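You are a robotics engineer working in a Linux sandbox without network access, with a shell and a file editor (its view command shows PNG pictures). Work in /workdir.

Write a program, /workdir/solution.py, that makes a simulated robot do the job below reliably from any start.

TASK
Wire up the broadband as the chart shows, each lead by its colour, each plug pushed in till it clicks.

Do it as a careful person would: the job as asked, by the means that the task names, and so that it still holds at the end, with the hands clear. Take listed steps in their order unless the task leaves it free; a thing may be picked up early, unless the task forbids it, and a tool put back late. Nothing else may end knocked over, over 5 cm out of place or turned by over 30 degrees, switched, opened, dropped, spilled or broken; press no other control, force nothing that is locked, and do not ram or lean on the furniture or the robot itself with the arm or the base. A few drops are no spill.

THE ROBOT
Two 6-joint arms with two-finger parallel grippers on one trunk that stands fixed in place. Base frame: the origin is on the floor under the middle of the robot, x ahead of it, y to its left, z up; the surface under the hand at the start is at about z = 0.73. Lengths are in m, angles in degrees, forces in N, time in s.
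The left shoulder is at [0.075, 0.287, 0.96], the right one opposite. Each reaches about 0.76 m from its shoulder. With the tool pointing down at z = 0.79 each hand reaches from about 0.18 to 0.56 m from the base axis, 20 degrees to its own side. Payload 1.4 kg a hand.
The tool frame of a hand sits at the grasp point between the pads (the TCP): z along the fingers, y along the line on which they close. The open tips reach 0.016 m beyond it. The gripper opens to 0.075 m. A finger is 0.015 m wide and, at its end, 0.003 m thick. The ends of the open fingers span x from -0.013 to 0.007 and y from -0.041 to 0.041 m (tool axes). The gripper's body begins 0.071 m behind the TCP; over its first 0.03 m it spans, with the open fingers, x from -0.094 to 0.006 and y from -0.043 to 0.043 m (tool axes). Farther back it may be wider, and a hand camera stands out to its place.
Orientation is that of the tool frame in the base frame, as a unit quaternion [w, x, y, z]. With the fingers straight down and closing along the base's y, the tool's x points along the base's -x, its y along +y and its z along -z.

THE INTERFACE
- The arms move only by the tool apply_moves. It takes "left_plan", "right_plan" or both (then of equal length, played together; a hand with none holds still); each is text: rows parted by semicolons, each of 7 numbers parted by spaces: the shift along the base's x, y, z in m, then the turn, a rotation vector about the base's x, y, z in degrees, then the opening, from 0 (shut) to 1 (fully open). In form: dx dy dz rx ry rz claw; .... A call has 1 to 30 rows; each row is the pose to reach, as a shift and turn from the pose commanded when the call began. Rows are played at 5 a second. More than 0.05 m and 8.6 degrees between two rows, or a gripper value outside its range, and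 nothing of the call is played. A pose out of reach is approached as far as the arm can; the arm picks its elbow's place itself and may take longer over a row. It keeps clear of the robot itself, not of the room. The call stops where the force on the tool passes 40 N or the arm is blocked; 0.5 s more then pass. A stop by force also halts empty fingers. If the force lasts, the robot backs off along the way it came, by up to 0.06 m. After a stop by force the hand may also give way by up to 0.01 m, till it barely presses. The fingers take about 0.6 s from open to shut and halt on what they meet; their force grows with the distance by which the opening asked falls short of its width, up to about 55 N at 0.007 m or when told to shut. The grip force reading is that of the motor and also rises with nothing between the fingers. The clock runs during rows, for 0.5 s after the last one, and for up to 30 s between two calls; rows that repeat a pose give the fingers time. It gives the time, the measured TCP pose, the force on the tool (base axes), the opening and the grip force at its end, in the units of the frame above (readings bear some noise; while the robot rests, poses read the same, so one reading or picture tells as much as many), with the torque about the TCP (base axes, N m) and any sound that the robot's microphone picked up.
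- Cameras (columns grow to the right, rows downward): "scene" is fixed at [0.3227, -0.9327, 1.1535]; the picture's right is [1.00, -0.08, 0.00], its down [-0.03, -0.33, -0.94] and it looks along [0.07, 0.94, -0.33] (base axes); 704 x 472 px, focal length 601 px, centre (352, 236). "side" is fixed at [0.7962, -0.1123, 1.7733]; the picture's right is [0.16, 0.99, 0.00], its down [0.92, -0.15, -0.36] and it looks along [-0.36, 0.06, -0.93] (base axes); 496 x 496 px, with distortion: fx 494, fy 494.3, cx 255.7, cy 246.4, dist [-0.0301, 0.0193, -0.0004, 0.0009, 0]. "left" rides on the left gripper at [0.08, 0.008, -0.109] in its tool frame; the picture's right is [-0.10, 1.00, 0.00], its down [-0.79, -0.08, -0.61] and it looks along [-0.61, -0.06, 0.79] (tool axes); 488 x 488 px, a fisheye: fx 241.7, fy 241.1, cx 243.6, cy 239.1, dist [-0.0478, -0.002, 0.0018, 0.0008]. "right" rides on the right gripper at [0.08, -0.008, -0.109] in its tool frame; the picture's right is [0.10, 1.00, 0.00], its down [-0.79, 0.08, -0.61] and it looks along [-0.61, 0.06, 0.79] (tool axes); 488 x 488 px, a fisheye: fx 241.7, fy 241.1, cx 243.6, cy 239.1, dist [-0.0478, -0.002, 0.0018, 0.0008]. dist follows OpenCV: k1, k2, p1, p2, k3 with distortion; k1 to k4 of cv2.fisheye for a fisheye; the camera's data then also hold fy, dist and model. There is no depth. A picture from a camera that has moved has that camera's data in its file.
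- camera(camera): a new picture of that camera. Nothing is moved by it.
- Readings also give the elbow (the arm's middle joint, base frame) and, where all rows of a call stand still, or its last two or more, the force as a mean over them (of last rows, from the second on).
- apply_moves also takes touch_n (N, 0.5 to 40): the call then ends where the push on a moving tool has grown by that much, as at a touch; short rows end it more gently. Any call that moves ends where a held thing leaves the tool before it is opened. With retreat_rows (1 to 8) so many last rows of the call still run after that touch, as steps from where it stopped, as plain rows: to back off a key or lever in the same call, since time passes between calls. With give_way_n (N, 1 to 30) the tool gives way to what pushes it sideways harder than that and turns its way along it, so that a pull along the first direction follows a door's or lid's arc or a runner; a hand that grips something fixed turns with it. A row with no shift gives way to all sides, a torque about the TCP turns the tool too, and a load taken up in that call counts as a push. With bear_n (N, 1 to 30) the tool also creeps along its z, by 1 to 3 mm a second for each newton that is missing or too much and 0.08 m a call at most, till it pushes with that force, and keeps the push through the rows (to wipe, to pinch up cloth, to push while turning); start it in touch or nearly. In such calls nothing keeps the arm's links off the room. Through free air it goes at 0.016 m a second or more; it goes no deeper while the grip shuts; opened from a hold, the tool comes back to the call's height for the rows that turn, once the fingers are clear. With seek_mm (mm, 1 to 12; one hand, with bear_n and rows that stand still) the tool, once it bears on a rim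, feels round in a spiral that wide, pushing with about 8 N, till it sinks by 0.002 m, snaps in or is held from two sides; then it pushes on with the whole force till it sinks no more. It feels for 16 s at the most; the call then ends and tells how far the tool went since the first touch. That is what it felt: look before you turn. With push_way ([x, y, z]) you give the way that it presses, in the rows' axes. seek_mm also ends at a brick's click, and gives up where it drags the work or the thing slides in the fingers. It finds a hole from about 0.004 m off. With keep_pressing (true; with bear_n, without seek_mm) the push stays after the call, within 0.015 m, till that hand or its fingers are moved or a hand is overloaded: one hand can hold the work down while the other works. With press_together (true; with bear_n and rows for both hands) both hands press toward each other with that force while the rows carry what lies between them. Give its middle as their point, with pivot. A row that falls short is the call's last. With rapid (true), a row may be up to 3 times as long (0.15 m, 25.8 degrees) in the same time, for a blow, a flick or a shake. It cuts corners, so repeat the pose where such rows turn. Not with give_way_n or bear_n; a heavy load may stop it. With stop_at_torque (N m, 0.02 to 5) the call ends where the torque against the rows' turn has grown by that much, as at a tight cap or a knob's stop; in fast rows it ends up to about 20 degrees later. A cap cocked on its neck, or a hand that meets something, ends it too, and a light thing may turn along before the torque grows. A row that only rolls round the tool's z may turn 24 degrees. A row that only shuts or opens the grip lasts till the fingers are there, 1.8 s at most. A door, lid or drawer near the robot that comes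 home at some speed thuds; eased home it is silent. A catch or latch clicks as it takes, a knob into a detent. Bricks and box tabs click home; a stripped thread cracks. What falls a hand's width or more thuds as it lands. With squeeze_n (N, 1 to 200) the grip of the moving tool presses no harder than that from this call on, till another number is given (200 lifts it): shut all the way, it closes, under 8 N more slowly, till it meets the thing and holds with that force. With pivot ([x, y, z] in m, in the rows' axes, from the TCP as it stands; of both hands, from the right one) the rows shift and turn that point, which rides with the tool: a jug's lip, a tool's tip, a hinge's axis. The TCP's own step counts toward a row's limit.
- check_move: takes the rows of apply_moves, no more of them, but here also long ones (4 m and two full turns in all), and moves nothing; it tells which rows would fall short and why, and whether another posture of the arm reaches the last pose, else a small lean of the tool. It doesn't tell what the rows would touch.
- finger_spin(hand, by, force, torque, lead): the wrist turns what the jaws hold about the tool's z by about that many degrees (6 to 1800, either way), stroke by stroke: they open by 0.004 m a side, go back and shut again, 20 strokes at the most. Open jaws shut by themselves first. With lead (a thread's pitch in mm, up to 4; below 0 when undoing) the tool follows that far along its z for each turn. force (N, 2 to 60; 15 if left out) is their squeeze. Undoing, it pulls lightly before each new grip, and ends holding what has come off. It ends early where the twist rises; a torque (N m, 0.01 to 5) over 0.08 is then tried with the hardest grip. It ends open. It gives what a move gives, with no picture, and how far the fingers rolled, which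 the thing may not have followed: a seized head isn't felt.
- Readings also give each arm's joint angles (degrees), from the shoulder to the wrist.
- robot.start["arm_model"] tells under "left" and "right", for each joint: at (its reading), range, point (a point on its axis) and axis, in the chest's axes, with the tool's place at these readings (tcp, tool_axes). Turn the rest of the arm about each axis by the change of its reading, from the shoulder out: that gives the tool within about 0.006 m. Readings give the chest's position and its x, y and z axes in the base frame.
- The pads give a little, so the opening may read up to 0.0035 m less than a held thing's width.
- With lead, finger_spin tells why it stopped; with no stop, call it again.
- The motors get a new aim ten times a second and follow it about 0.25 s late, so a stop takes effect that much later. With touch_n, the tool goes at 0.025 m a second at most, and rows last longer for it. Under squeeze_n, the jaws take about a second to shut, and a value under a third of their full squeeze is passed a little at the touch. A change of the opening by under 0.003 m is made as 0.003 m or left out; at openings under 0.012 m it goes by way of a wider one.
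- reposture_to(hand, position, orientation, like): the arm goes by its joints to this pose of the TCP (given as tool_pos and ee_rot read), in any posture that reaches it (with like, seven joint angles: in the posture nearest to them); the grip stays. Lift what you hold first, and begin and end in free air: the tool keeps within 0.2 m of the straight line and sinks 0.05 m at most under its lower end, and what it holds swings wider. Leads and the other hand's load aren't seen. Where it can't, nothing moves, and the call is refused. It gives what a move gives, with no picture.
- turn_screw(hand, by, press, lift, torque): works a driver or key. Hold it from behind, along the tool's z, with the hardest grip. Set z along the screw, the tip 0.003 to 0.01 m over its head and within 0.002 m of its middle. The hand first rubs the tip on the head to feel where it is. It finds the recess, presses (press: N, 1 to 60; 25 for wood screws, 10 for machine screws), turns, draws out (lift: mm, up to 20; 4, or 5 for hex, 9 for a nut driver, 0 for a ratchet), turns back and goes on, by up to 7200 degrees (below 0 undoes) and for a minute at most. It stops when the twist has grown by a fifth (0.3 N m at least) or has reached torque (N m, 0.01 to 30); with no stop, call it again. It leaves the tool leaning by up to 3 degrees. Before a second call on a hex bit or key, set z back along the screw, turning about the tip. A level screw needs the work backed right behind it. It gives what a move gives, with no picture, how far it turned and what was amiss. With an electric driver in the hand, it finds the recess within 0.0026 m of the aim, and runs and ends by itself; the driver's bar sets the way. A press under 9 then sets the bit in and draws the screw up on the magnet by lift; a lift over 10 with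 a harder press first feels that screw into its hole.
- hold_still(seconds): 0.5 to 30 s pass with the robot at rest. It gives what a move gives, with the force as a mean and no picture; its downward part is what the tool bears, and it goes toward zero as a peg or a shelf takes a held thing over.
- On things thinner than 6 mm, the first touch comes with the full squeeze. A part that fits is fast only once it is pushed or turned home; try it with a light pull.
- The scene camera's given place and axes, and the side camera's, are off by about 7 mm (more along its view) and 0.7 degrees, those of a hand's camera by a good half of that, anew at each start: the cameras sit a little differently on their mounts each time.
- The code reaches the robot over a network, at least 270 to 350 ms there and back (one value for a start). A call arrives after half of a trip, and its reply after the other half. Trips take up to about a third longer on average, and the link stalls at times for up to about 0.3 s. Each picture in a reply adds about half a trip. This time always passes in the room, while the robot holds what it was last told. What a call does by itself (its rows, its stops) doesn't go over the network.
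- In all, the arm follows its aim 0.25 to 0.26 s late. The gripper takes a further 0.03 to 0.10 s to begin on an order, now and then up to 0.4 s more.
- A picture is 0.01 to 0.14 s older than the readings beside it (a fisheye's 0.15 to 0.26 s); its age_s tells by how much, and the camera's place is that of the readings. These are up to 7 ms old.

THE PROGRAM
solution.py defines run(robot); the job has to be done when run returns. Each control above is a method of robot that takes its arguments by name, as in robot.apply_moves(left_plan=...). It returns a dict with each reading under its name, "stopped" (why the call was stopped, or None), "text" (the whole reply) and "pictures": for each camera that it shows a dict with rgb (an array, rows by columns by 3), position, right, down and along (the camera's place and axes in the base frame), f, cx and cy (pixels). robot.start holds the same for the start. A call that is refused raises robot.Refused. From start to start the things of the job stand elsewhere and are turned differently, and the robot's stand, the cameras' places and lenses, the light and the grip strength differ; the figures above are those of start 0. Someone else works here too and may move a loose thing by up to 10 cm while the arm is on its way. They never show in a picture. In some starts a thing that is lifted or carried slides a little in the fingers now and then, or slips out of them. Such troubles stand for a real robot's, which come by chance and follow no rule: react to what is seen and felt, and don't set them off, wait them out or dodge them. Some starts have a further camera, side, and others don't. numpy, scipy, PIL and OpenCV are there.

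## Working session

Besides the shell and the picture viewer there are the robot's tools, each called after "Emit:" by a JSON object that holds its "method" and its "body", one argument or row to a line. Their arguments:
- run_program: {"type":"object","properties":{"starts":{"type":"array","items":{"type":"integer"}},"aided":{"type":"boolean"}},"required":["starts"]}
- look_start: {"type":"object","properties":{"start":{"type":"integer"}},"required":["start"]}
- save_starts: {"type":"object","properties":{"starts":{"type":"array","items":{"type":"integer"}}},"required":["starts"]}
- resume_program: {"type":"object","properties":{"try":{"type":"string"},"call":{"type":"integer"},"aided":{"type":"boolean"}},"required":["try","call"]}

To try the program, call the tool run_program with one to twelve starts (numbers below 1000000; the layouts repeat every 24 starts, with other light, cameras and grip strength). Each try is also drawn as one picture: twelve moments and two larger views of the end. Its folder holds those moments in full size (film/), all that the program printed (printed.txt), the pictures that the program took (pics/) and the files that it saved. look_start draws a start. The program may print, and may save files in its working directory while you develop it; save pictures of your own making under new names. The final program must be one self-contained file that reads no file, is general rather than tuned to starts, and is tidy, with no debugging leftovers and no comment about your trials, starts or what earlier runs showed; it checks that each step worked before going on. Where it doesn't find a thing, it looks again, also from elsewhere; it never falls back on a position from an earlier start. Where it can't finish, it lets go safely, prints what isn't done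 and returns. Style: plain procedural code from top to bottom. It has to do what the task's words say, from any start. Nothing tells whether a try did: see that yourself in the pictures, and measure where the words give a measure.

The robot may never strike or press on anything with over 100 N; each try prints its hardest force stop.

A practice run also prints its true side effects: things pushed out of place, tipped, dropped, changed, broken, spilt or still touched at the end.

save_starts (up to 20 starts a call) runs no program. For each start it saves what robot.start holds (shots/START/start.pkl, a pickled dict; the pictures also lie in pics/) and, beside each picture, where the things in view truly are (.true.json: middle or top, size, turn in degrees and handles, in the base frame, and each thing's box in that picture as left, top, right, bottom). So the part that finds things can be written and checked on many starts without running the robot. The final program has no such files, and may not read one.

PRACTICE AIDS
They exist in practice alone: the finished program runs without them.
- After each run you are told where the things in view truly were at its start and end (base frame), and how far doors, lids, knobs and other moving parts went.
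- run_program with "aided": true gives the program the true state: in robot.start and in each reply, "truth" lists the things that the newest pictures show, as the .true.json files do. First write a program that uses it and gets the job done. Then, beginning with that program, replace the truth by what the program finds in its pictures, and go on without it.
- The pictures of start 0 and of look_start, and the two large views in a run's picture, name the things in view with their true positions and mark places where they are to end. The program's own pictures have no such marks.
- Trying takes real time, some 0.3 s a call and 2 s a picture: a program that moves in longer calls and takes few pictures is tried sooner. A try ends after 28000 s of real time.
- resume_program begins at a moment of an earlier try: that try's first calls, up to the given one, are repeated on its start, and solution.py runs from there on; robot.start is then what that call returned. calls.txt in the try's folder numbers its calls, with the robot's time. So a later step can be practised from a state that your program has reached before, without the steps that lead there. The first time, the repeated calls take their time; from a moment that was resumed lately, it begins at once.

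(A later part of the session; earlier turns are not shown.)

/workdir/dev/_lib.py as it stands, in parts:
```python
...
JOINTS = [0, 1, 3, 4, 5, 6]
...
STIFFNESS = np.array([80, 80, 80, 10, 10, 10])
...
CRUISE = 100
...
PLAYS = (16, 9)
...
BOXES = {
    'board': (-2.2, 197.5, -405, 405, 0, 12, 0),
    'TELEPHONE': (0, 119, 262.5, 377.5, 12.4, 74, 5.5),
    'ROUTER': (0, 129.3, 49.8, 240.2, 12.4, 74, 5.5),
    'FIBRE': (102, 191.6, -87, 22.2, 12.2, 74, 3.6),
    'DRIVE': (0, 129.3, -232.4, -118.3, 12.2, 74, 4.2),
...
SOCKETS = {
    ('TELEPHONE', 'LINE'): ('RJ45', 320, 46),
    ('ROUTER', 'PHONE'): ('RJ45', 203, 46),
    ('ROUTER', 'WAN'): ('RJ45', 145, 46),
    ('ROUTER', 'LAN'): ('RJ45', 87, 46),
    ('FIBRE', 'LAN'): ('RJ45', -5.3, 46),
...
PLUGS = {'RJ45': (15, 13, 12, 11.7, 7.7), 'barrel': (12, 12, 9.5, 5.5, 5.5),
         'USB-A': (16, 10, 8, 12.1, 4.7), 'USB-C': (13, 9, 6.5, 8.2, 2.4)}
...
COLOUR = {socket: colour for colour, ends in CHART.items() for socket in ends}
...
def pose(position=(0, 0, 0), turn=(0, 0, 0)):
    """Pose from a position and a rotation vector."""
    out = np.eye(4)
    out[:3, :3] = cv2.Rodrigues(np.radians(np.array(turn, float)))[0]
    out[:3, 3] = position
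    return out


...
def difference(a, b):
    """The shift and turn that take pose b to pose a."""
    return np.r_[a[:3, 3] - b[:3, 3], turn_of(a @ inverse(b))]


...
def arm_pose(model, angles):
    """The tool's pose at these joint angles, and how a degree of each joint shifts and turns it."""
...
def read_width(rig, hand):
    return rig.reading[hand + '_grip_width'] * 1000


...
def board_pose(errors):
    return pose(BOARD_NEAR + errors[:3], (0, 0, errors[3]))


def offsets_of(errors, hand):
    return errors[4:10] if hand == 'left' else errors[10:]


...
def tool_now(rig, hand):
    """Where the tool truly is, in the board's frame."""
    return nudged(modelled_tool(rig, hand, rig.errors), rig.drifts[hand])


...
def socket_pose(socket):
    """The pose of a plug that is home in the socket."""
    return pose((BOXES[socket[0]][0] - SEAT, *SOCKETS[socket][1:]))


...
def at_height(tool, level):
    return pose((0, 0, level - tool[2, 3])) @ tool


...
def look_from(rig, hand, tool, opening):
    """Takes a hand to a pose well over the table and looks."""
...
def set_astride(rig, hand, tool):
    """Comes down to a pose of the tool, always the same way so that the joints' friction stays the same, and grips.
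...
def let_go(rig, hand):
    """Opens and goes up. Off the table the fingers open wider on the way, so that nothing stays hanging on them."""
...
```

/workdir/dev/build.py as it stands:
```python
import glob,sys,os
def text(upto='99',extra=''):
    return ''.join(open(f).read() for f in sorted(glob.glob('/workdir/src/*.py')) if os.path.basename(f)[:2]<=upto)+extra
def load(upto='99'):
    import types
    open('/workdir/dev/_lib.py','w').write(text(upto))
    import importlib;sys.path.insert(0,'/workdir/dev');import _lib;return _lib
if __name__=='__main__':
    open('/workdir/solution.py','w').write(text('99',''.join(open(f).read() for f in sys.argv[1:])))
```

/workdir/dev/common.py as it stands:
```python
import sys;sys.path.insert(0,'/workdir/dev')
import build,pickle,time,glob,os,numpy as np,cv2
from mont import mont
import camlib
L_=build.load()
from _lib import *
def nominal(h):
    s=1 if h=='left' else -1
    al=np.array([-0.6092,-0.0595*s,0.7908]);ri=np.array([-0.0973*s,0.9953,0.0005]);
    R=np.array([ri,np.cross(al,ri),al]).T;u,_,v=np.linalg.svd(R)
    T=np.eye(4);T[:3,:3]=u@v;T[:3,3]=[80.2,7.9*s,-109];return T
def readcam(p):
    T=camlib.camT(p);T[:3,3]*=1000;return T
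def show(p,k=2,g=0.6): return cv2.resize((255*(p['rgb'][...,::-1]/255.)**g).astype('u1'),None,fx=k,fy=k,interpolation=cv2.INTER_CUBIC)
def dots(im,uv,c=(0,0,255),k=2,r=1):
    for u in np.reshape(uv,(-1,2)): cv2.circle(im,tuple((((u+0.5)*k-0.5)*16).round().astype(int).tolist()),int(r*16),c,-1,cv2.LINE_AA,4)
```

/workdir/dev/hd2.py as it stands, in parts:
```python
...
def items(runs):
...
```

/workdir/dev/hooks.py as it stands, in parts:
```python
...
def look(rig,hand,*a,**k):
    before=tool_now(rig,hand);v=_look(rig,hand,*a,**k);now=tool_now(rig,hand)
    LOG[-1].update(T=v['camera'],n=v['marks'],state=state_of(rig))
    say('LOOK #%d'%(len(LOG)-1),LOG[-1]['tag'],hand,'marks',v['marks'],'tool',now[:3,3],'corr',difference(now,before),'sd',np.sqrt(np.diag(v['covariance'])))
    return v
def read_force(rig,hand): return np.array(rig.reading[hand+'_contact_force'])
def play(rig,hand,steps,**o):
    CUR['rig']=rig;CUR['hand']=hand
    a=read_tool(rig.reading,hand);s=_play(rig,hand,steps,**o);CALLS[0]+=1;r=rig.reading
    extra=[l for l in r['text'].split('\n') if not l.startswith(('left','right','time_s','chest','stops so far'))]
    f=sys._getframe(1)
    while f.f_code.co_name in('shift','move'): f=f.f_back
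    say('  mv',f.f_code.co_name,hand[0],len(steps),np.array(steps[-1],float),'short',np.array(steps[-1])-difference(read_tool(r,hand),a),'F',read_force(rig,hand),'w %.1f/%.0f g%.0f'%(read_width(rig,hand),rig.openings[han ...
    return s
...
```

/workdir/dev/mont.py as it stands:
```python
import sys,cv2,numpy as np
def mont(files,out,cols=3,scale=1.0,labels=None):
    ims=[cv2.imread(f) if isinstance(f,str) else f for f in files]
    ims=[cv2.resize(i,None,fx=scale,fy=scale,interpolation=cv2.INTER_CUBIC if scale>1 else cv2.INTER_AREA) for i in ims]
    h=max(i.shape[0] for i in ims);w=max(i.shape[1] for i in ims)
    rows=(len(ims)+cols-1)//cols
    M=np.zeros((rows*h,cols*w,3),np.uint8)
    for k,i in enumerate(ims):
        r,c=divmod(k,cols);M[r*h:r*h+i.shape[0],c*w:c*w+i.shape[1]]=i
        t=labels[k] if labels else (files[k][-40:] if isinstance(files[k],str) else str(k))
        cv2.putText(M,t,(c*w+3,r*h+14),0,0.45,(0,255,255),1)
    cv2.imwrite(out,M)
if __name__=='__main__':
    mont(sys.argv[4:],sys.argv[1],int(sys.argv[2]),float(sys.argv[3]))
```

View /workdir/view/a.png

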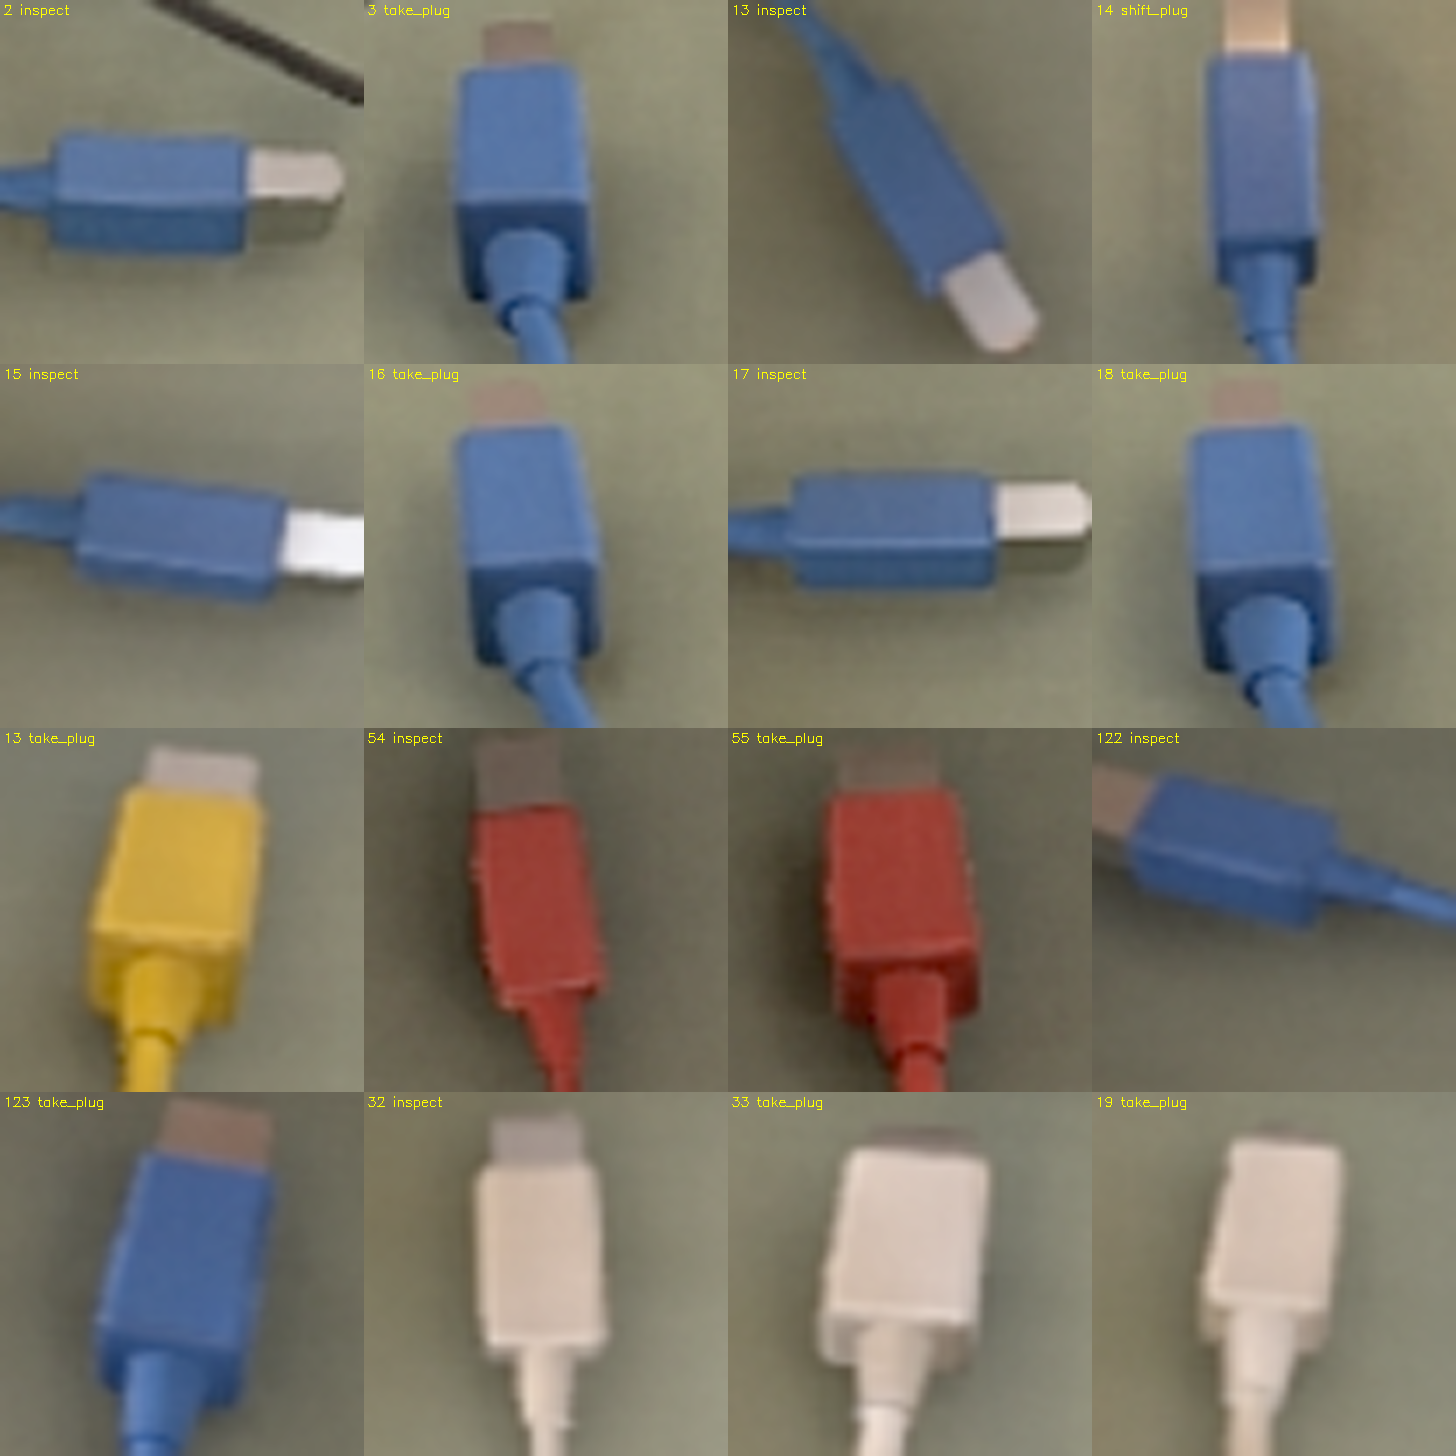

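```bash
cd /workdir; awk '/^\[1012 /,/^\[1023 /' runs/026_start55/log.txt | cut -c1-250; cd dev; python - <<'E'
from common import *
import collections
C=collections.defaultdict(collections.Counter)
for d in sorted(sum((glob.glob('/workdir/runs/%s_*'%r) for r in ('018','019','024')),[])):
    L=pickle.load(open(d+'/log.pkl','rb'));bx=round((560+L[-1]['state']['errors'][0]-11.3)/50)*50+11.3;by=round((-40+L[-1]['state']['errors'][1]-20)/50)*50+20
    last={}
    for e in L:
        for t in e['truth'] or []:
            if 'plug' in t['name'] and abs(t['centre'][2]-0.776)<0.003:
                s=min(SOCKETS,key=lambda s:abs(SOCKETS[s][1]+by-t['centre'][1]*1000));last[s]=(round(t['centre'][0]*1000-bx-BOXES[s[0]][0],1),t['yaw'],t['tilt'])
    for s,v in last.items(): C[s][v]+=1
for s in SOCKETS: print(s,sorted(C[s].items()))
E
```

```text
[1012 1934s] LOOK #96 experiment right marks 16 tool [ -37.49 -291.39   96.76] corr [-0.06  0.17  0.36  0.06 -0.03  0.01] sd [0.23 0.16 0.18 0.04 0.11 0.07]
[1012 1934s] HOME? #96 12 V [0.2 4.9] true-est nose [-0.    0.    0.42
[1013 1936s]   mv look_from r 3 [-1.36 88.71  2.83  0.48  0.77 -0.11] short [ 0.44  0.11 -2.87 -0.14  0.3  -0.09] F [ 2.3  2.  -1.6] w 29.2/29 g0  
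[1014 1936s] LOOK #97 experiment right marks 18 tool [ -38.87 -204.05  102.84] corr [ 0.3  -0.75 -0.04 -0.21  0.08  0.38] sd [0.16 0.14 0.17 0.03 0.09 0.05]
[1014 1936s] HOME? #97 USB [1.7 4.1] true-est nose [-1.79  0.72 -0.21
[1015 1938s]   mv set_astride r 3 [ 15.33   0.85 -16.67   0.06   0.22  -0.46] short [ 2.43 -0.95  1.33  0.16 -0.3  -0.07] F [-0.7 -0.8  0. ] w 29.2/29 g0  
[1016 1940s]   mv set_astride r 2 [  2.29  -0.98 -14.32   0.16  -0.3   -0.07] short [-0.91  0.32 -0.92  0.19 -0.16  0.18] F [-3.   0.6  1.9] w 29.2/29 g0  
[1017 1941s]   mv set_astride r 4 [ -0.98   0.3  -11.18   0.19  -0.16   0.18] short [-2.18  0.4  -2.18 -0.27  0.31  0.15] F [ 0.2 -0.1  1.2] w 29.2/29 g0  
[1018 1943s]   mv set_grip r 2 [0. 0. 0. 0. 0. 0.] short [ 0.4  -0.8   0.6  -0.18  0.26 -0.18] F [0.1 0.6 1.8] w 11.5/0 g60  
[1018 1943s] GRIP right width 11.5 pitch 36 off [ 1.86  0.44 -0.04]
[1019 1948s]   mv press r 21 [ 0.  0.  0.  0.  0. -0.] short [-0.2  -0.1  -0.2   0.36 -0.    0.01] F [3.3 1.  0.5] w 11.5/0 g60  
[1019 1948s] PRESS USB-C False [0 0 0] 22 went [0.2 0.1 0.2] 
[1020 1949s]   mv set_grip r 2 [0. 0. 0. 0. 0. 0.] short [ 0.6   0.    0.4  -0.07 -0.25 -0.15] F [-0.6 -0.1  0.1] w 24.8/24 g0  
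[1021 1951s]   mv let_go r 4 [-15.     0.06  38.5    0.02   0.02  -0.  ] short [-1.4   1.36  3.7   0.02 -0.23 -0.01] F [ 1.9 -0.6 -0.3] w 24.8/24 g0  
[1022 1951s] LOOK #98 experiment right marks 18 tool [ -35.36 -206.39   96.31] corr [ 0.63 -2.36  0.07  0.1  -0.13 -0.23] sd [0.16 0.13 0.16 0.03 0.09 0.05]
[1022 1951s] HOME? #98 USB [2.5 5.1] true-est nose [-1.53  0.59  0.18
[1023 1953s]   mv look_from r 3 [ 4.31 59.61  3.75  0.09 -1.42  0.  ] short [ 1.81 -1.09 -2.95 -0.23  0.17  0.3 ] F [-6.3 -2.3  1.2] w 30.6/31 g0  
('TELEPHONE', 'LINE') [((-14.3, -90.0, 89), 1), ((-14.3, -90.0, 90), 5), ((-14.3, -90.0, 91), 4), ((-14.3, -90.0, 92), 1), ((-14.3, -89.0, 90), 1), ((-14.3, -89.0, 91), 4), ((-14.3, -88.0, 90), 1)]
('ROUTER', 'PHONE') [((-15.3, -89.0, 90), 1), ((-14.3, -92.0, 91), 1), ((-14.3, -91.0, 90), 1), ((-14.3, -91.0, 91), 1), ((-14.3, -90.0, 90), 9), ((-14.3, -90.0, 91), 1), ((-14.3, -89.0, 90), 2), ((-14.3, -89.0, 91), 2)]
('ROUTER', 'WAN') [((-16.3, -85.0, 93), 1), ((-14.3, -91.0, 90), 1), ((-14.3, -90.0, 89), 1), ((-14.3, -90.0, 90), 10), ((-14.3, -90.0, 91), 1), ((-14.3, -89.0, 90), 2), ((-14.3, -89.0, 91), 1), ((-14.3, -88.0, 90), 1)]
('ROUTER', 'LAN') [((-15.3, -89.0, 90), 1), ((-14.3, -90.0, 88), 1), ((-14.3, -90.0, 90), 5), ((-14.3, -90.0, 91), 3), ((-14.3, -89.0, 90), 6), ((-14.3, -88.0, 89), 1), ((-14.3, -88.0, 92), 1)]
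('FIBRE', 'LAN') [((-14.3, -91.0, 90), 1), ((-14.3, -91.0, 91), 1), ((-14.3, -90.0, 90), 12), ((-14.3, -90.0, 91), 4)]
('FIBRE', 'POWER') [((-16.3, -89.0, 88), 1), ((-16.3, -89.0, 90), 1), ((-15.3, -90.0, 90), 6), ((-15.3, -90.0, 91), 8), ((-15.3, -89.0, 90), 1), ((-15.3, -89.0, 91), 1)]
('DRIVE', 'LAN') [((-15.3, -90.0, 90), 1), ((-14.3, -92.0, 91), 1), ((-14.3, -91.0, 90), 5), ((-14.3, -90.0, 89), 1), ((-14.3, -90.0, 90), 5), ((-14.3, -90.0, 91), 1), ((-13.3, -90.0, 90), 4)]
('DRIVE', 'USB') [((-18.3, -88.0, 92), 1), ((-18.3, -81.0, 91), 1), ((-17.3, -92.0, 90), 1), ((-17.3, -90.0, 90), 1), ((-17.3, -90.0, 91), 6), ((-17.3, -89.0, 90), 3), ((-17.3, -89.0, 91), 2), ((-17.3, -89.0, 92), 1), ((-17.3, -88.0, 91), 1), ((-17.3, -87.0, 92), 1)]
('BACKUP', '12 V') [((-16.3, -90.0, 91), 1), ((-16.3, -90.0, 92), 1), ((-15.3, -91.0, 90), 2), ((-15.3, -90.0, 90), 4), ((-15.3, -90.0, 91), 10)]
('BACKUP', 'USB') [((-16.3, -93.0, 91), 1), ((-16.3, -91.0, 90), 3), ((-16.3, -90.0, 87), 1), ((-16.3, -90.0, 89), 2), ((-16.3, -90.0, 90), 5), ((-15.3, -90.0, 90), 6)]
```

```bash
cd /workdir; cat > dev/x4.py <<'E'

RESUME=('024_start55',473)
def lean(rig,hand,socket,force,rows=5):
    model, angles = rig.models[hand], np.array(rig.reading[hand + '_joint angles'])[JOINTS]
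    tool, axes = tool_now(rig, hand), board_pose(rig.errors)[:3, :3]
    slopes = arm_pose(model, angles + offsets_of(rig.errors, hand))[1]
    lever = axes @ (socket_pose(socket)[:3, 3] - tool[:3, 3])
    per_newton = (np.degrees(slopes[:3]).T @ axes[:, 0] + slopes[3:].T @ np.cross(lever, axes[:, 0])) / 1000
    start=arm_pose(model,angles)[0]
    return play(rig,hand,[difference(arm_pose(model, angles + np.degrees(f*per_newton/STIFFNESS))[0], start) for f in np.r_[np.linspace(0,force,rows)[1:],force]])
def experiment(rig,job):
    for socket,seq in ((('DRIVE','USB'),[10,10,8,-28,-5,-5,-4,-4,-4,-4,-4,30,6,6,6,6,6]),(('BACKUP','12 V'),[10,10,-20,-5,-5,-4,-4,-4,-4,-4,30,6,6,6,6,6]),(('ROUTER','WAN'),[10,10,-20,-5,-5,-4,-4,-4,-4,-4,30,6,6,6,6,6])):
        hand,tool=job.pushed[socket];width=PLUGS[SOCKETS[socket][0]][0];CUR['socket']=socket
        def tr():
            t=min((t for t in LAST['truth'] if t['name']==COLOUR[socket]+' plug'),key=lambda t:abs(t['centre'][1]*1000-20-SOCKETS[socket][1]));return t['centre'],t['yaw'],t['tilt']
        look_from(rig, hand, at_height(pose((-15, 0, 0)) @ tool, CRUISE), width + PLAYS[0]);print(socket,tr())
        set_astride(rig,hand,pose((0,0,1.5))@tool);look(rig,hand);x0=tool_now(rig,hand)[0,3];F=0;print('grip',tr(),round(read_width(rig,hand),1))
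        out=False
        for f in seq:
            if out and f<0: continue
            if f==30: f=-F
            s=lean(rig,hand,socket,f);F+=f;heard=[l for l in rig.reading['text'].split('\n') if l.startswith('heard')];look(rig,hand)
            if s: F=0
            dx=tool_now(rig,hand)[0,3]-x0;print(' ',F,read_force(rig,hand)[0],'dx %.1f'%dx,tr(),heard,bool(s))
            out=out or dx<-3.5
        lean(rig,hand,socket,-F);let_go(rig,hand);look(rig,hand);print('after',tr())
E
python dev/build.py dev/hooks.py dev/x4.py
```

```text
(no output)
```

Emit:
{"method": "resume_program", "body": {
  "try": "024_start55",
  "call": 473,
  "aided": true
}}

```text
start 55: the program ran to its end; ended at 975 s after 92 calls; force stops 3, the hardest at 40 N; side effects: none; picture: runs/027_start55/film.png
truly, at the start (base frame, m): yellow lead middle [0.347, 0.058, 0.732]; yellow plug middle [0.475, 0.091, 0.736], turned -98.0 degrees; yellow plug middle [0.463, -0.004, 0.736], turned -98.0 degrees; blue lead middle [0.327, 0.172, 0.732]; blue plug middle [0.43, 0.252, 0.736], turned -73.0 degrees; blue plug middle [0.458, 0.16, 0.736], turned -73.0 degrees; black lead middle [0.317, -0.354, 0.732]; black plug middle [0.39, -0.246, 0.736], turned -56.0 degrees; black plug middle [0.444, -0.326, 0.736], turned -56.0 degrees; red lead middle [0.355, 0.39, 0.732]; red plug middle [0.475, 0.444, 0.736], turned -87.0 degrees; red plug middle [0.48, 0.348, 0.736], turned -87.0 degrees; white lead middle [0.366, -0.182, 0.732]; white plug middle [0.477, -0.115, 0.735], turned -81.0 degrees; white plug middle [0.492, -0.21, 0.734], turned -81.0 degrees; thumb nut middle [0.33, -0.55, 0.741], turned -90.0 degrees
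truly, at the end (base frame, m): yellow lead middle [0.487, 0.067, 0.744]; yellow plug middle [0.527, 0.21, 0.737], turned -57.0 degrees; yellow plug middle [0.649, 0.015, 0.776], turned -90.0 degrees; blue lead middle [0.474, 0.007, 0.748]; blue plug middle [0.547, 0.107, 0.776], turned -90.0 degrees; blue plug middle [0.46, -0.12, 0.737], turned 139.0 degrees; black lead middle [0.526, -0.155, 0.765]; black plug middle [0.647, -0.04, 0.776], turned -87.0 degrees; black plug middle [0.599, -0.301, 0.81], turned -122.0 degrees; red lead middle [0.427, 0.28, 0.752]; red plug middle [0.547, 0.34, 0.776], turned -89.0 degrees; red plug middle [0.547, 0.223, 0.776], turned -89.0 degrees; white lead middle [0.571, -0.211, 0.804]; white plug middle [0.545, -0.326, 0.775], turned -94.0 degrees; white plug middle [0.704, -0.143, 0.764], turned -150.0 degrees; thumb nut middle [0.33, -0.55, 0.741], turned -90.0 degrees
('DRIVE', 'USB') ([0.543, -0.186, 0.776], -81.0, 91)
grip ([0.543, -0.183, 0.776], -89.0, 91) 11.5
  10 -11.2 dx -0.0 ([0.543, -0.183, 0.775], -89.0, 91) [] False
  0 1.3 dx 1.7 ([0.544, -0.183, 0.776], -90.0, 90) [] True
  0 1.7 dx 1.7 ([0.544, -0.183, 0.776], -90.0, 90) [] True
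  -28 2.6 dx -160.8 ([0.37, -0.211, 0.739], -86.0, 76) ['heard: pop'] False
  0 -1.6 dx -6.3 ([0.537, -0.191, 0.801], -92.0, 111) [] False
  6 0.4 dx 38.0 ([0.585, -0.187, 0.834], -93.0, 121) [] False
  12 0.5 dx 79.4 ([0.629, -0.184, 0.878], -94.0, 133) [] False
  18 -0.1 dx 114.0 ([0.666, -0.184, 0.93], -94.0, 143) [] False
  24 -2.6 dx 140.9 ([0.695, -0.185, 0.992], -93.0, 153) [] False
  30 1.1 dx 157.4 ([0.712, -0.19, 1.052], -91.0, 159) [] False
after ([0.723, -0.121, 0.763], -103.0, 26)
('BACKUP', '12 V') ([0.546, -0.272, 0.776], -90.0, 91)
grip ([0.546, -0.272, 0.776], -90.0, 90) 11.2
  0 1.8 dx 0.1 ([0.546, -0.272, 0.776], -90.0, 90) [] True
  0 2.7 dx 0.1 ([0.546, -0.272, 0.776], -90.0, 90) [] True
  -20 10.2 dx -65.5 ([0.477, -0.29, 0.747], -91.0, 76) ['heard: pop'] False
  0 -2.5 dx -25.0 ([0.52, -0.28, 0.817], -92.0, 89) [] False
  6 0.0 dx 20.2 ([0.569, -0.278, 0.854], -92.0, 101) [] False
  12 0.9 dx 65.0 ([0.616, -0.276, 0.905], -92.0, 114) [] False
  18 -0.3 dx 97.1 ([0.65, -0.277, 0.964], -92.0, 126) [] False
  24 2.5 dx 118.7 ([0.672, -0.275, 1.023], -91.0, 138) [] False
  30 -0.1 dx 131.9 ([0.686, -0.274, 1.094], -90.0, 151) [] False
after ([0.599, -0.301, 0.81], -122.0, 90)
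('ROUTER', 'WAN') ([0.547, 0.165, 0.776], -90.0, 91)
grip ([0.547, 0.165, 0.776], -90.0, 91) 14.0
  10 -9.6 dx -0.1 ([0.547, 0.165, 0.776], -90.0, 91) [] False
  0 0.6 dx 0.4 ([0.547, 0.165, 0.776], -90.0, 90) [] True
  -20 2.6 dx -94.6 ([0.449, 0.181, 0.737], -93.0, 89) ['heard: pop'] False
  0 -0.1 dx -12.3 ([0.535, 0.177, 0.799], -88.0, 108) [] False
  6 -6.2 dx -11.8 ([0.536, 0.177, 0.8], -87.0, 108) [] False
  12 -20.0 dx -11.7 ([0.536, 0.177, 0.8], -88.0, 108) [] False
  0 -1.6 dx -11.6 ([0.536, 0.176, 0.801], -88.0, 107) [] True
  6 -11.4 dx -11.7 ([0.536, 0.176, 0.801], -88.0, 108) [] False
  12 -19.9 dx -11.5 ([0.536, 0.176, 0.801], -88.0, 107) [] False
after ([0.527, 0.21, 0.737], -57.0, 87)
```

```bash
cd /workdir; cat runs/027_start55/printed.txt; tail -3 runs/027_start55/log.txt | cut -c1-200
```

```text
('DRIVE', 'USB') ([0.543, -0.186, 0.776], -81.0, 91)
grip ([0.543, -0.183, 0.776], -89.0, 91) 11.5
  10 -11.2 dx -0.0 ([0.543, -0.183, 0.775], -89.0, 91) [] False
  0 1.3 dx 1.7 ([0.544, -0.183, 0.776], -90.0, 90) [] True
  0 1.7 dx 1.7 ([0.544, -0.183, 0.776], -90.0, 90) [] True
  -28 2.6 dx -160.8 ([0.37, -0.211, 0.739], -86.0, 76) ['heard: pop'] False
  0 -1.6 dx -6.3 ([0.537, -0.191, 0.801], -92.0, 111) [] False
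  6 0.4 dx 38.0 ([0.585, -0.187, 0.834], -93.0, 121) [] False
  12 0.5 dx 79.4 ([0.629, -0.184, 0.878], -94.0, 133) [] False
  18 -0.1 dx 114.0 ([0.666, -0.184, 0.93], -94.0, 143) [] False
  24 -2.6 dx 140.9 ([0.695, -0.185, 0.992], -93.0, 153) [] False
  30 1.1 dx 157.4 ([0.712, -0.19, 1.052], -91.0, 159) [] False
after ([0.723, -0.121, 0.763], -103.0, 26)
('BACKUP', '12 V') ([0.546, -0.272, 0.776], -90.0, 91)
grip ([0.546, -0.272, 0.776], -90.0, 90) 11.2
  0 1.8 dx 0.1 ([0.546, -0.272, 0.776], -90.0, 90) [] True
  0 2.7 dx 0.1 ([0.546, -0.272, 0.776], -90.0, 90) [] True
  -20 10.2 dx -65.5 ([0.477, -0.29, 0.747], -91.0, 76) ['heard: pop'] False
  0 -2.5 dx -25.0 ([0.52, -0.28, 0.817], -92.0, 89) [] False
  6 0.0 dx 20.2 ([0.569, -0.278, 0.854], -92.0, 101) [] False
  12 0.9 dx 65.0 ([0.616, -0.276, 0.905], -92.0, 114) [] False
  18 -0.3 dx 97.1 ([0.65, -0.277, 0.964], -92.0, 126) [] False
  24 2.5 dx 118.7 ([0.672, -0.275, 1.023], -91.0, 138) [] False
  30 -0.1 dx 131.9 ([0.686, -0.274, 1.094], -90.0, 151) [] False
after ([0.599, -0.301, 0.81], -122.0, 90)
('ROUTER', 'WAN') ([0.547, 0.165, 0.776], -90.0, 91)
grip ([0.547, 0.165, 0.776], -90.0, 91) 14.0
  10 -9.6 dx -0.1 ([0.547, 0.165, 0.776], -90.0, 91) [] False
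  0 0.6 dx 0.4 ([0.547, 0.165, 0.776], -90.0, 90) [] True
  -20 2.6 dx -94.6 ([0.449, 0.181, 0.737], -93.0, 89) ['heard: pop'] False
  0 -0.1 dx -12.3 ([0.535, 0.177, 0.799], -88.0, 108) [] False
  6 -6.2 dx -11.8 ([0.536, 0.177, 0.8], -87.0, 108) [] False
  12 -20.0 dx -11.7 ([0.536, 0.177, 0.8], -88.0, 108) [] False
  0 -1.6 dx -11.6 ([0.536, 0.176, 0.801], -88.0, 107) [] True
  6 -11.4 dx -11.7 ([0.536, 0.176, 0.801], -88.0, 108) [] False
  12 -19.9 dx -11.5 ([0.536, 0.176, 0.801], -88.0, 107) [] False
after ([0.527, 0.21, 0.737], -57.0, 87)
[564 975s]   mv let_go l 2 [-14.87   0.13   0.11  -0.    -0.02  -0.  ] short [-0.87 -1.37  0.21 -0.   -0.02 -0.  ] F [ 6.2 -1.2 -1.8] w 27.0/27 g0  
[565 975s] LOOK #36 experiment left marks 18 tool [-48.8  166.63 103.64] corr [ 4.74  4.89  1.32  0.2  -0.68  0.66] sd [0.2  0.18 0.23 0.03 0.1  0.05]
[565 975s] END
```

```bash
cd /workdir; grep -h -o "heard: [a-z, ]*" runs/*/log.txt | sort | uniq -c; grep -l "heard: pop" runs/*/log.txt; grep -n "heard: pop" runs/0{17,18,19,24}*/log.txt | cut -c1-260; cd dev; python - <<'E'
from common import *
HOME={'RJ45':-14.05,'barrel':-15.3,'USB-C':-16.8,'USB-A':-16.05}
for d in sorted(sum((glob.glob('/workdir/runs/%s_*'%r) for r in ('018','019','024')),[])):
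    L=pickle.load(open(d+'/log.pkl','rb'));bx=round((560+L[-1]['state']['errors'][0]-11.3)/50)*50+11.3;by=round((-40+L[-1]['state']['errors'][1]-20)/50)*50+20
    hist={}
    for i,e in enumerate(L):
        for t in e['truth'] or []:
            if 'plug' in t['name'] and abs(t['centre'][2]-0.776)<0.003 and e['tag']!='push_home':
                s=min(SOCKETS,key=lambda s:abs(SOCKETS[s][1]+by-t['centre'][1]*1000));v=(round(HOME[SOCKETS[s][0]]-(t['centre'][0]*1000-bx-BOXES[s[0]][0]),1),t['yaw'],t['tilt'])
                h=hist.setdefault(s,[])
                if not h or h[-1][1][0]!=v[0]: h.append(((i,e['tag'],e['socket']),v))
    for s,h in hist.items():
        if h[-1][1][0]>0.9: print(d[-11:],s,h)
E
```

```text
      7 heard: pop
    265 heard: snap
      3 heard: thud
runs/017_start14/log.txt
runs/018_start10/log.txt
runs/018_start3/log.txt
runs/024_start54/log.txt
runs/027_start55/log.txt
runs/017_start14/log.txt:508:[364 579s]   mv let_go r 7 [-0.23 -0.05 82.2   0.   -0.    0.  ] short [  4.17 -28.75   6.8   -5.53  -0.94  -1.74] F [ 0.7 -0.1  0.2] w 14.6/15 g0  ['heard: pop']
runs/018_start10/log.txt:649:[471 827s]   mv set_grip l 2 [0. 0. 0. 0. 0. 0.] short [ 4.9  -0.8  -0.4   0.3  -1.01 -0.15] F [-6.7  1.5 22.6] w 11.8/13 g0  ['heard: pop']
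runs/018_start3/log.txt:319:[247 391s]   mv let_go l 6 [-0.4   0.16 73.53 -0.    0.   -0.  ] short [  3.2  -11.14  63.83  -2.06  -0.75  -0.7 ] F [ 3.6 -4.  -4.1] w 15.7/15 g2  ['heard: pop']
runs/024_start54/log.txt:615:[441 773s]   mv shift_plug r 9 [-54.47 -30.5   -4.3   -4.3   11.25  -2.9 ] short [50.23 34.3  -1.9   4.27 -9.82  6.1 ] F [-1.2  0.7  1. ] w 0.8/0 g57  ['heard: pop']
018_start10 ('FIBRE', 'POWER') [((49, 'hover', ('FIBRE', 'POWER')), (1.0, -89.0, 87))]
018_start10 ('ROUTER', 'WAN') [((96, 'hover', ('ROUTER', 'WAN')), (0.2, -91.0, 90)), ((108, 'inspect', ('TELEPHONE', 'LINE')), (1.2, -86.0, 93)), ((112, 'inspect', ('TELEPHONE', 'LINE')), (2.2, -83.0, 94))]
018_start19 ('DRIVE', 'USB') [((72, 'hover', ('DRIVE', 'USB')), (1.5, -90.0, 90))]
/018_start5 ('DRIVE', 'LAN') [((63, 'hover', ('DRIVE', 'LAN')), (1.2, -89.0, 90))]
019_start34 ('ROUTER', 'PHONE') [((74, 'look', ('ROUTER', 'PHONE')), (65.2, -71.0, 116)), ((74, 'look', ('ROUTER', 'PHONE')), (23.2, -89.0, 90)), ((76, 'look', ('ROUTER', 'PHONE')), (14.2, -90.0, 90)), ((77, 'look', ('ROUTER', 'PHONE')), (41.2, -71.0, 112)), ((77, 'look', ('ROUTER', 'PHONE')), (1.2, -90.0, 90)), ((78, 'look', ('ROUTER', 'LAN')), (41.2, -71.0, 112)), ((78, 'look', ('ROUTER', 'LAN')), (1.2, -90.0, 90)), ((79, 'look', ('ROUTER', 'LAN')), (41.2, -71.0, 112)), ((79, 'look', ('ROUTER', 'LAN')), (1.2, -90.0, 90)), ((80, 'look', ('ROUTER', 'LAN')), (41.2, -71.0, 112)), ((80, 'look', ('ROUTER', 'LAN')), (1.2, -90.0, 90))]
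019_start34 ('BACKUP', '12 V') [((107, 'look', ('BACKUP', '12 V')), (29.0, -90.0, 91)), ((109, 'look', ('BACKUP', '12 V')), (21.0, -90.0, 91)), ((110, 'look', ('BACKUP', '12 V')), (1.0, -90.0, 92))]
019_start41 ('BACKUP', '12 V') [((22, 'look', ('BACKUP', '12 V')), (21.0, -90.0, 90)), ((23, 'look', ('BACKUP', '12 V')), (14.0, -90.0, 91)), ((24, 'look', ('BACKUP', '12 V')), (13.0, -90.0, 90)), ((25, 'look', ('BACKUP', '12 V')), (1.0, -90.0, 90))]
019_start45 ('FIBRE', 'POWER') [((15, 'look', ('FIBRE', 'POWER')), (19.0, -90.0, 90)), ((16, 'look', ('FIBRE', 'POWER')), (17.0, -90.0, 90)), ((17, 'look', ('FIBRE', 'POWER')), (13.0, -90.0, 90)), ((18, 'look', ('FIBRE', 'POWER')), (1.0, -90.0, 90))]
024_start54 ('ROUTER', 'LAN') [((98, 'is_home', ('ROUTER', 'LAN')), (1.2, -89.0, 90))]
024_start55 ('DRIVE', 'USB') [((24, 'is_home', ('DRIVE', 'USB')), (0.5, -90.0, 87)), ((41, 'inspect', ('FIBRE', 'POWER')), (1.5, -81.0, 91))]
```

```bash
cd /workdir; python - <<'E'
import glob,re,pickle,numpy as np,collections
R=collections.defaultdict(list)
for d in sorted(glob.glob('runs/024_*')+glob.glob('runs/019_*')):
    L=pickle.load(open(d+'/log.pkl','rb'));H=collections.defaultdict(list)
    for l in open(d+'/log.txt'):
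        m=re.search(r'HOME\? #(\d+) .*?\[(.*?)\]',l)
        if m: e=L[int(m[1])];H[e['socket']].append([float(x) for x in m[2].split()]+[e['n']])
    for s,h in H.items(): R[s].append(h)
for s,hs in R.items(): print(s,' '.join('%.1f>%.1f'%(h[0][0],h[-1][0]) for h in hs),'| min plain %.1f marks %d'%(min(x[1] for h in hs for x in h),min(x[2] for h in hs for x in h)))
E
```

```text
('ROUTER', 'WAN') -0.5>0.5 0.2>0.2 -0.2>0.0 0.0>-0.2 0.2>0.2 0.2>0.5 0.0>0.0 0.2>0.8 0.8>0.5 0.0>0.0 -0.2>0.0 0.2>0.2 | min plain 7.1 marks 15
('DRIVE', 'USB') -0.5>-0.5 -0.5>0.2 -0.8>-0.2 -0.8>-0.5 -1.0>-0.2 0.0>-0.5 0.2>0.2 -0.5>0.2 -1.2>0.8 -2.5>2.5 -0.5>0.2 -2.0>-0.5 | min plain 4.7 marks 17
('BACKUP', '12 V') -0.2>-0.2 2.2>0.5 0.2>0.5 -0.5>0.0 0.2>0.5 0.0>0.0 -2.0>-0.2 0.0>0.0 0.0>0.2 -0.2>0.2 0.5>0.5 -0.5>0.0 | min plain 4.2 marks 12
('BACKUP', 'USB') 0.0>-0.2 0.2>0.0 0.0>-0.8 -0.8>-0.5 -2.5>-2.5 -0.2>-0.8 -2.8>-1.5 -1.2>-0.8 1.0>-0.2 0.0>0.8 0.0>0.0 -0.5>-0.2 | min plain 0.7 marks 1
('FIBRE', 'POWER') -0.2>0.0 -0.2>-1.0 0.2>0.2 0.0>0.0 -0.5>0.0 -1.0>0.0 -0.8>0.2 -0.2>-0.2 -0.5>-0.2 -0.2>0.2 -1.8>-0.5 0.2>0.2 | min plain 4.5 marks 7
('DRIVE', 'LAN') -1.0>-0.2 1.0>-0.2 0.5>-0.2 -0.8>-0.2 -1.0>-0.5 0.5>1.2 -0.2>-0.2 -0.8>-0.8 0.2>-0.2 3.8>0.0 -0.5>-0.2 -0.2>-0.2 | min plain 0.5 marks 18
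('FIBRE', 'LAN') 0.8>0.2 -0.5>-0.2 0.2>-0.2 0.0>0.2 -0.8>-0.8 -0.2>0.2 0.2>0.0 -1.2>-0.8 -0.5>-0.2 0.0>0.5 0.2>0.8 -1.2>-0.2 | min plain 5.9 marks 10
('ROUTER', 'PHONE') 0.5>0.5 0.0>0.8 0.2>0.2 0.5>0.5 -0.2>-0.2 0.5>0.0 -0.2>0.2 0.5>1.0 -0.5>0.2 1.0>0.8 0.0>-0.5 0.8>0.2 | min plain 5.8 marks 14
('TELEPHONE', 'LINE') 0.0>0.5 0.5>0.8 0.5>0.0 0.2>0.8 0.8>0.5 0.5>0.2 -0.2>0.2 0.5>0.8 2.0>2.0 -0.2>-0.2 0.2>0.2 0.5>0.8 | min plain 5.7 marks 11
('ROUTER', 'LAN') 0.8>1.0 0.8>1.2 0.8>0.5 -0.5>-0.2 -0.5>0.0 1.0>0.8 0.0>0.0 0.0>0.5 1.7>1.7 0.2>1.0 -0.2>0.2 0.2>0.2 | min plain 3.6 marks 18
```

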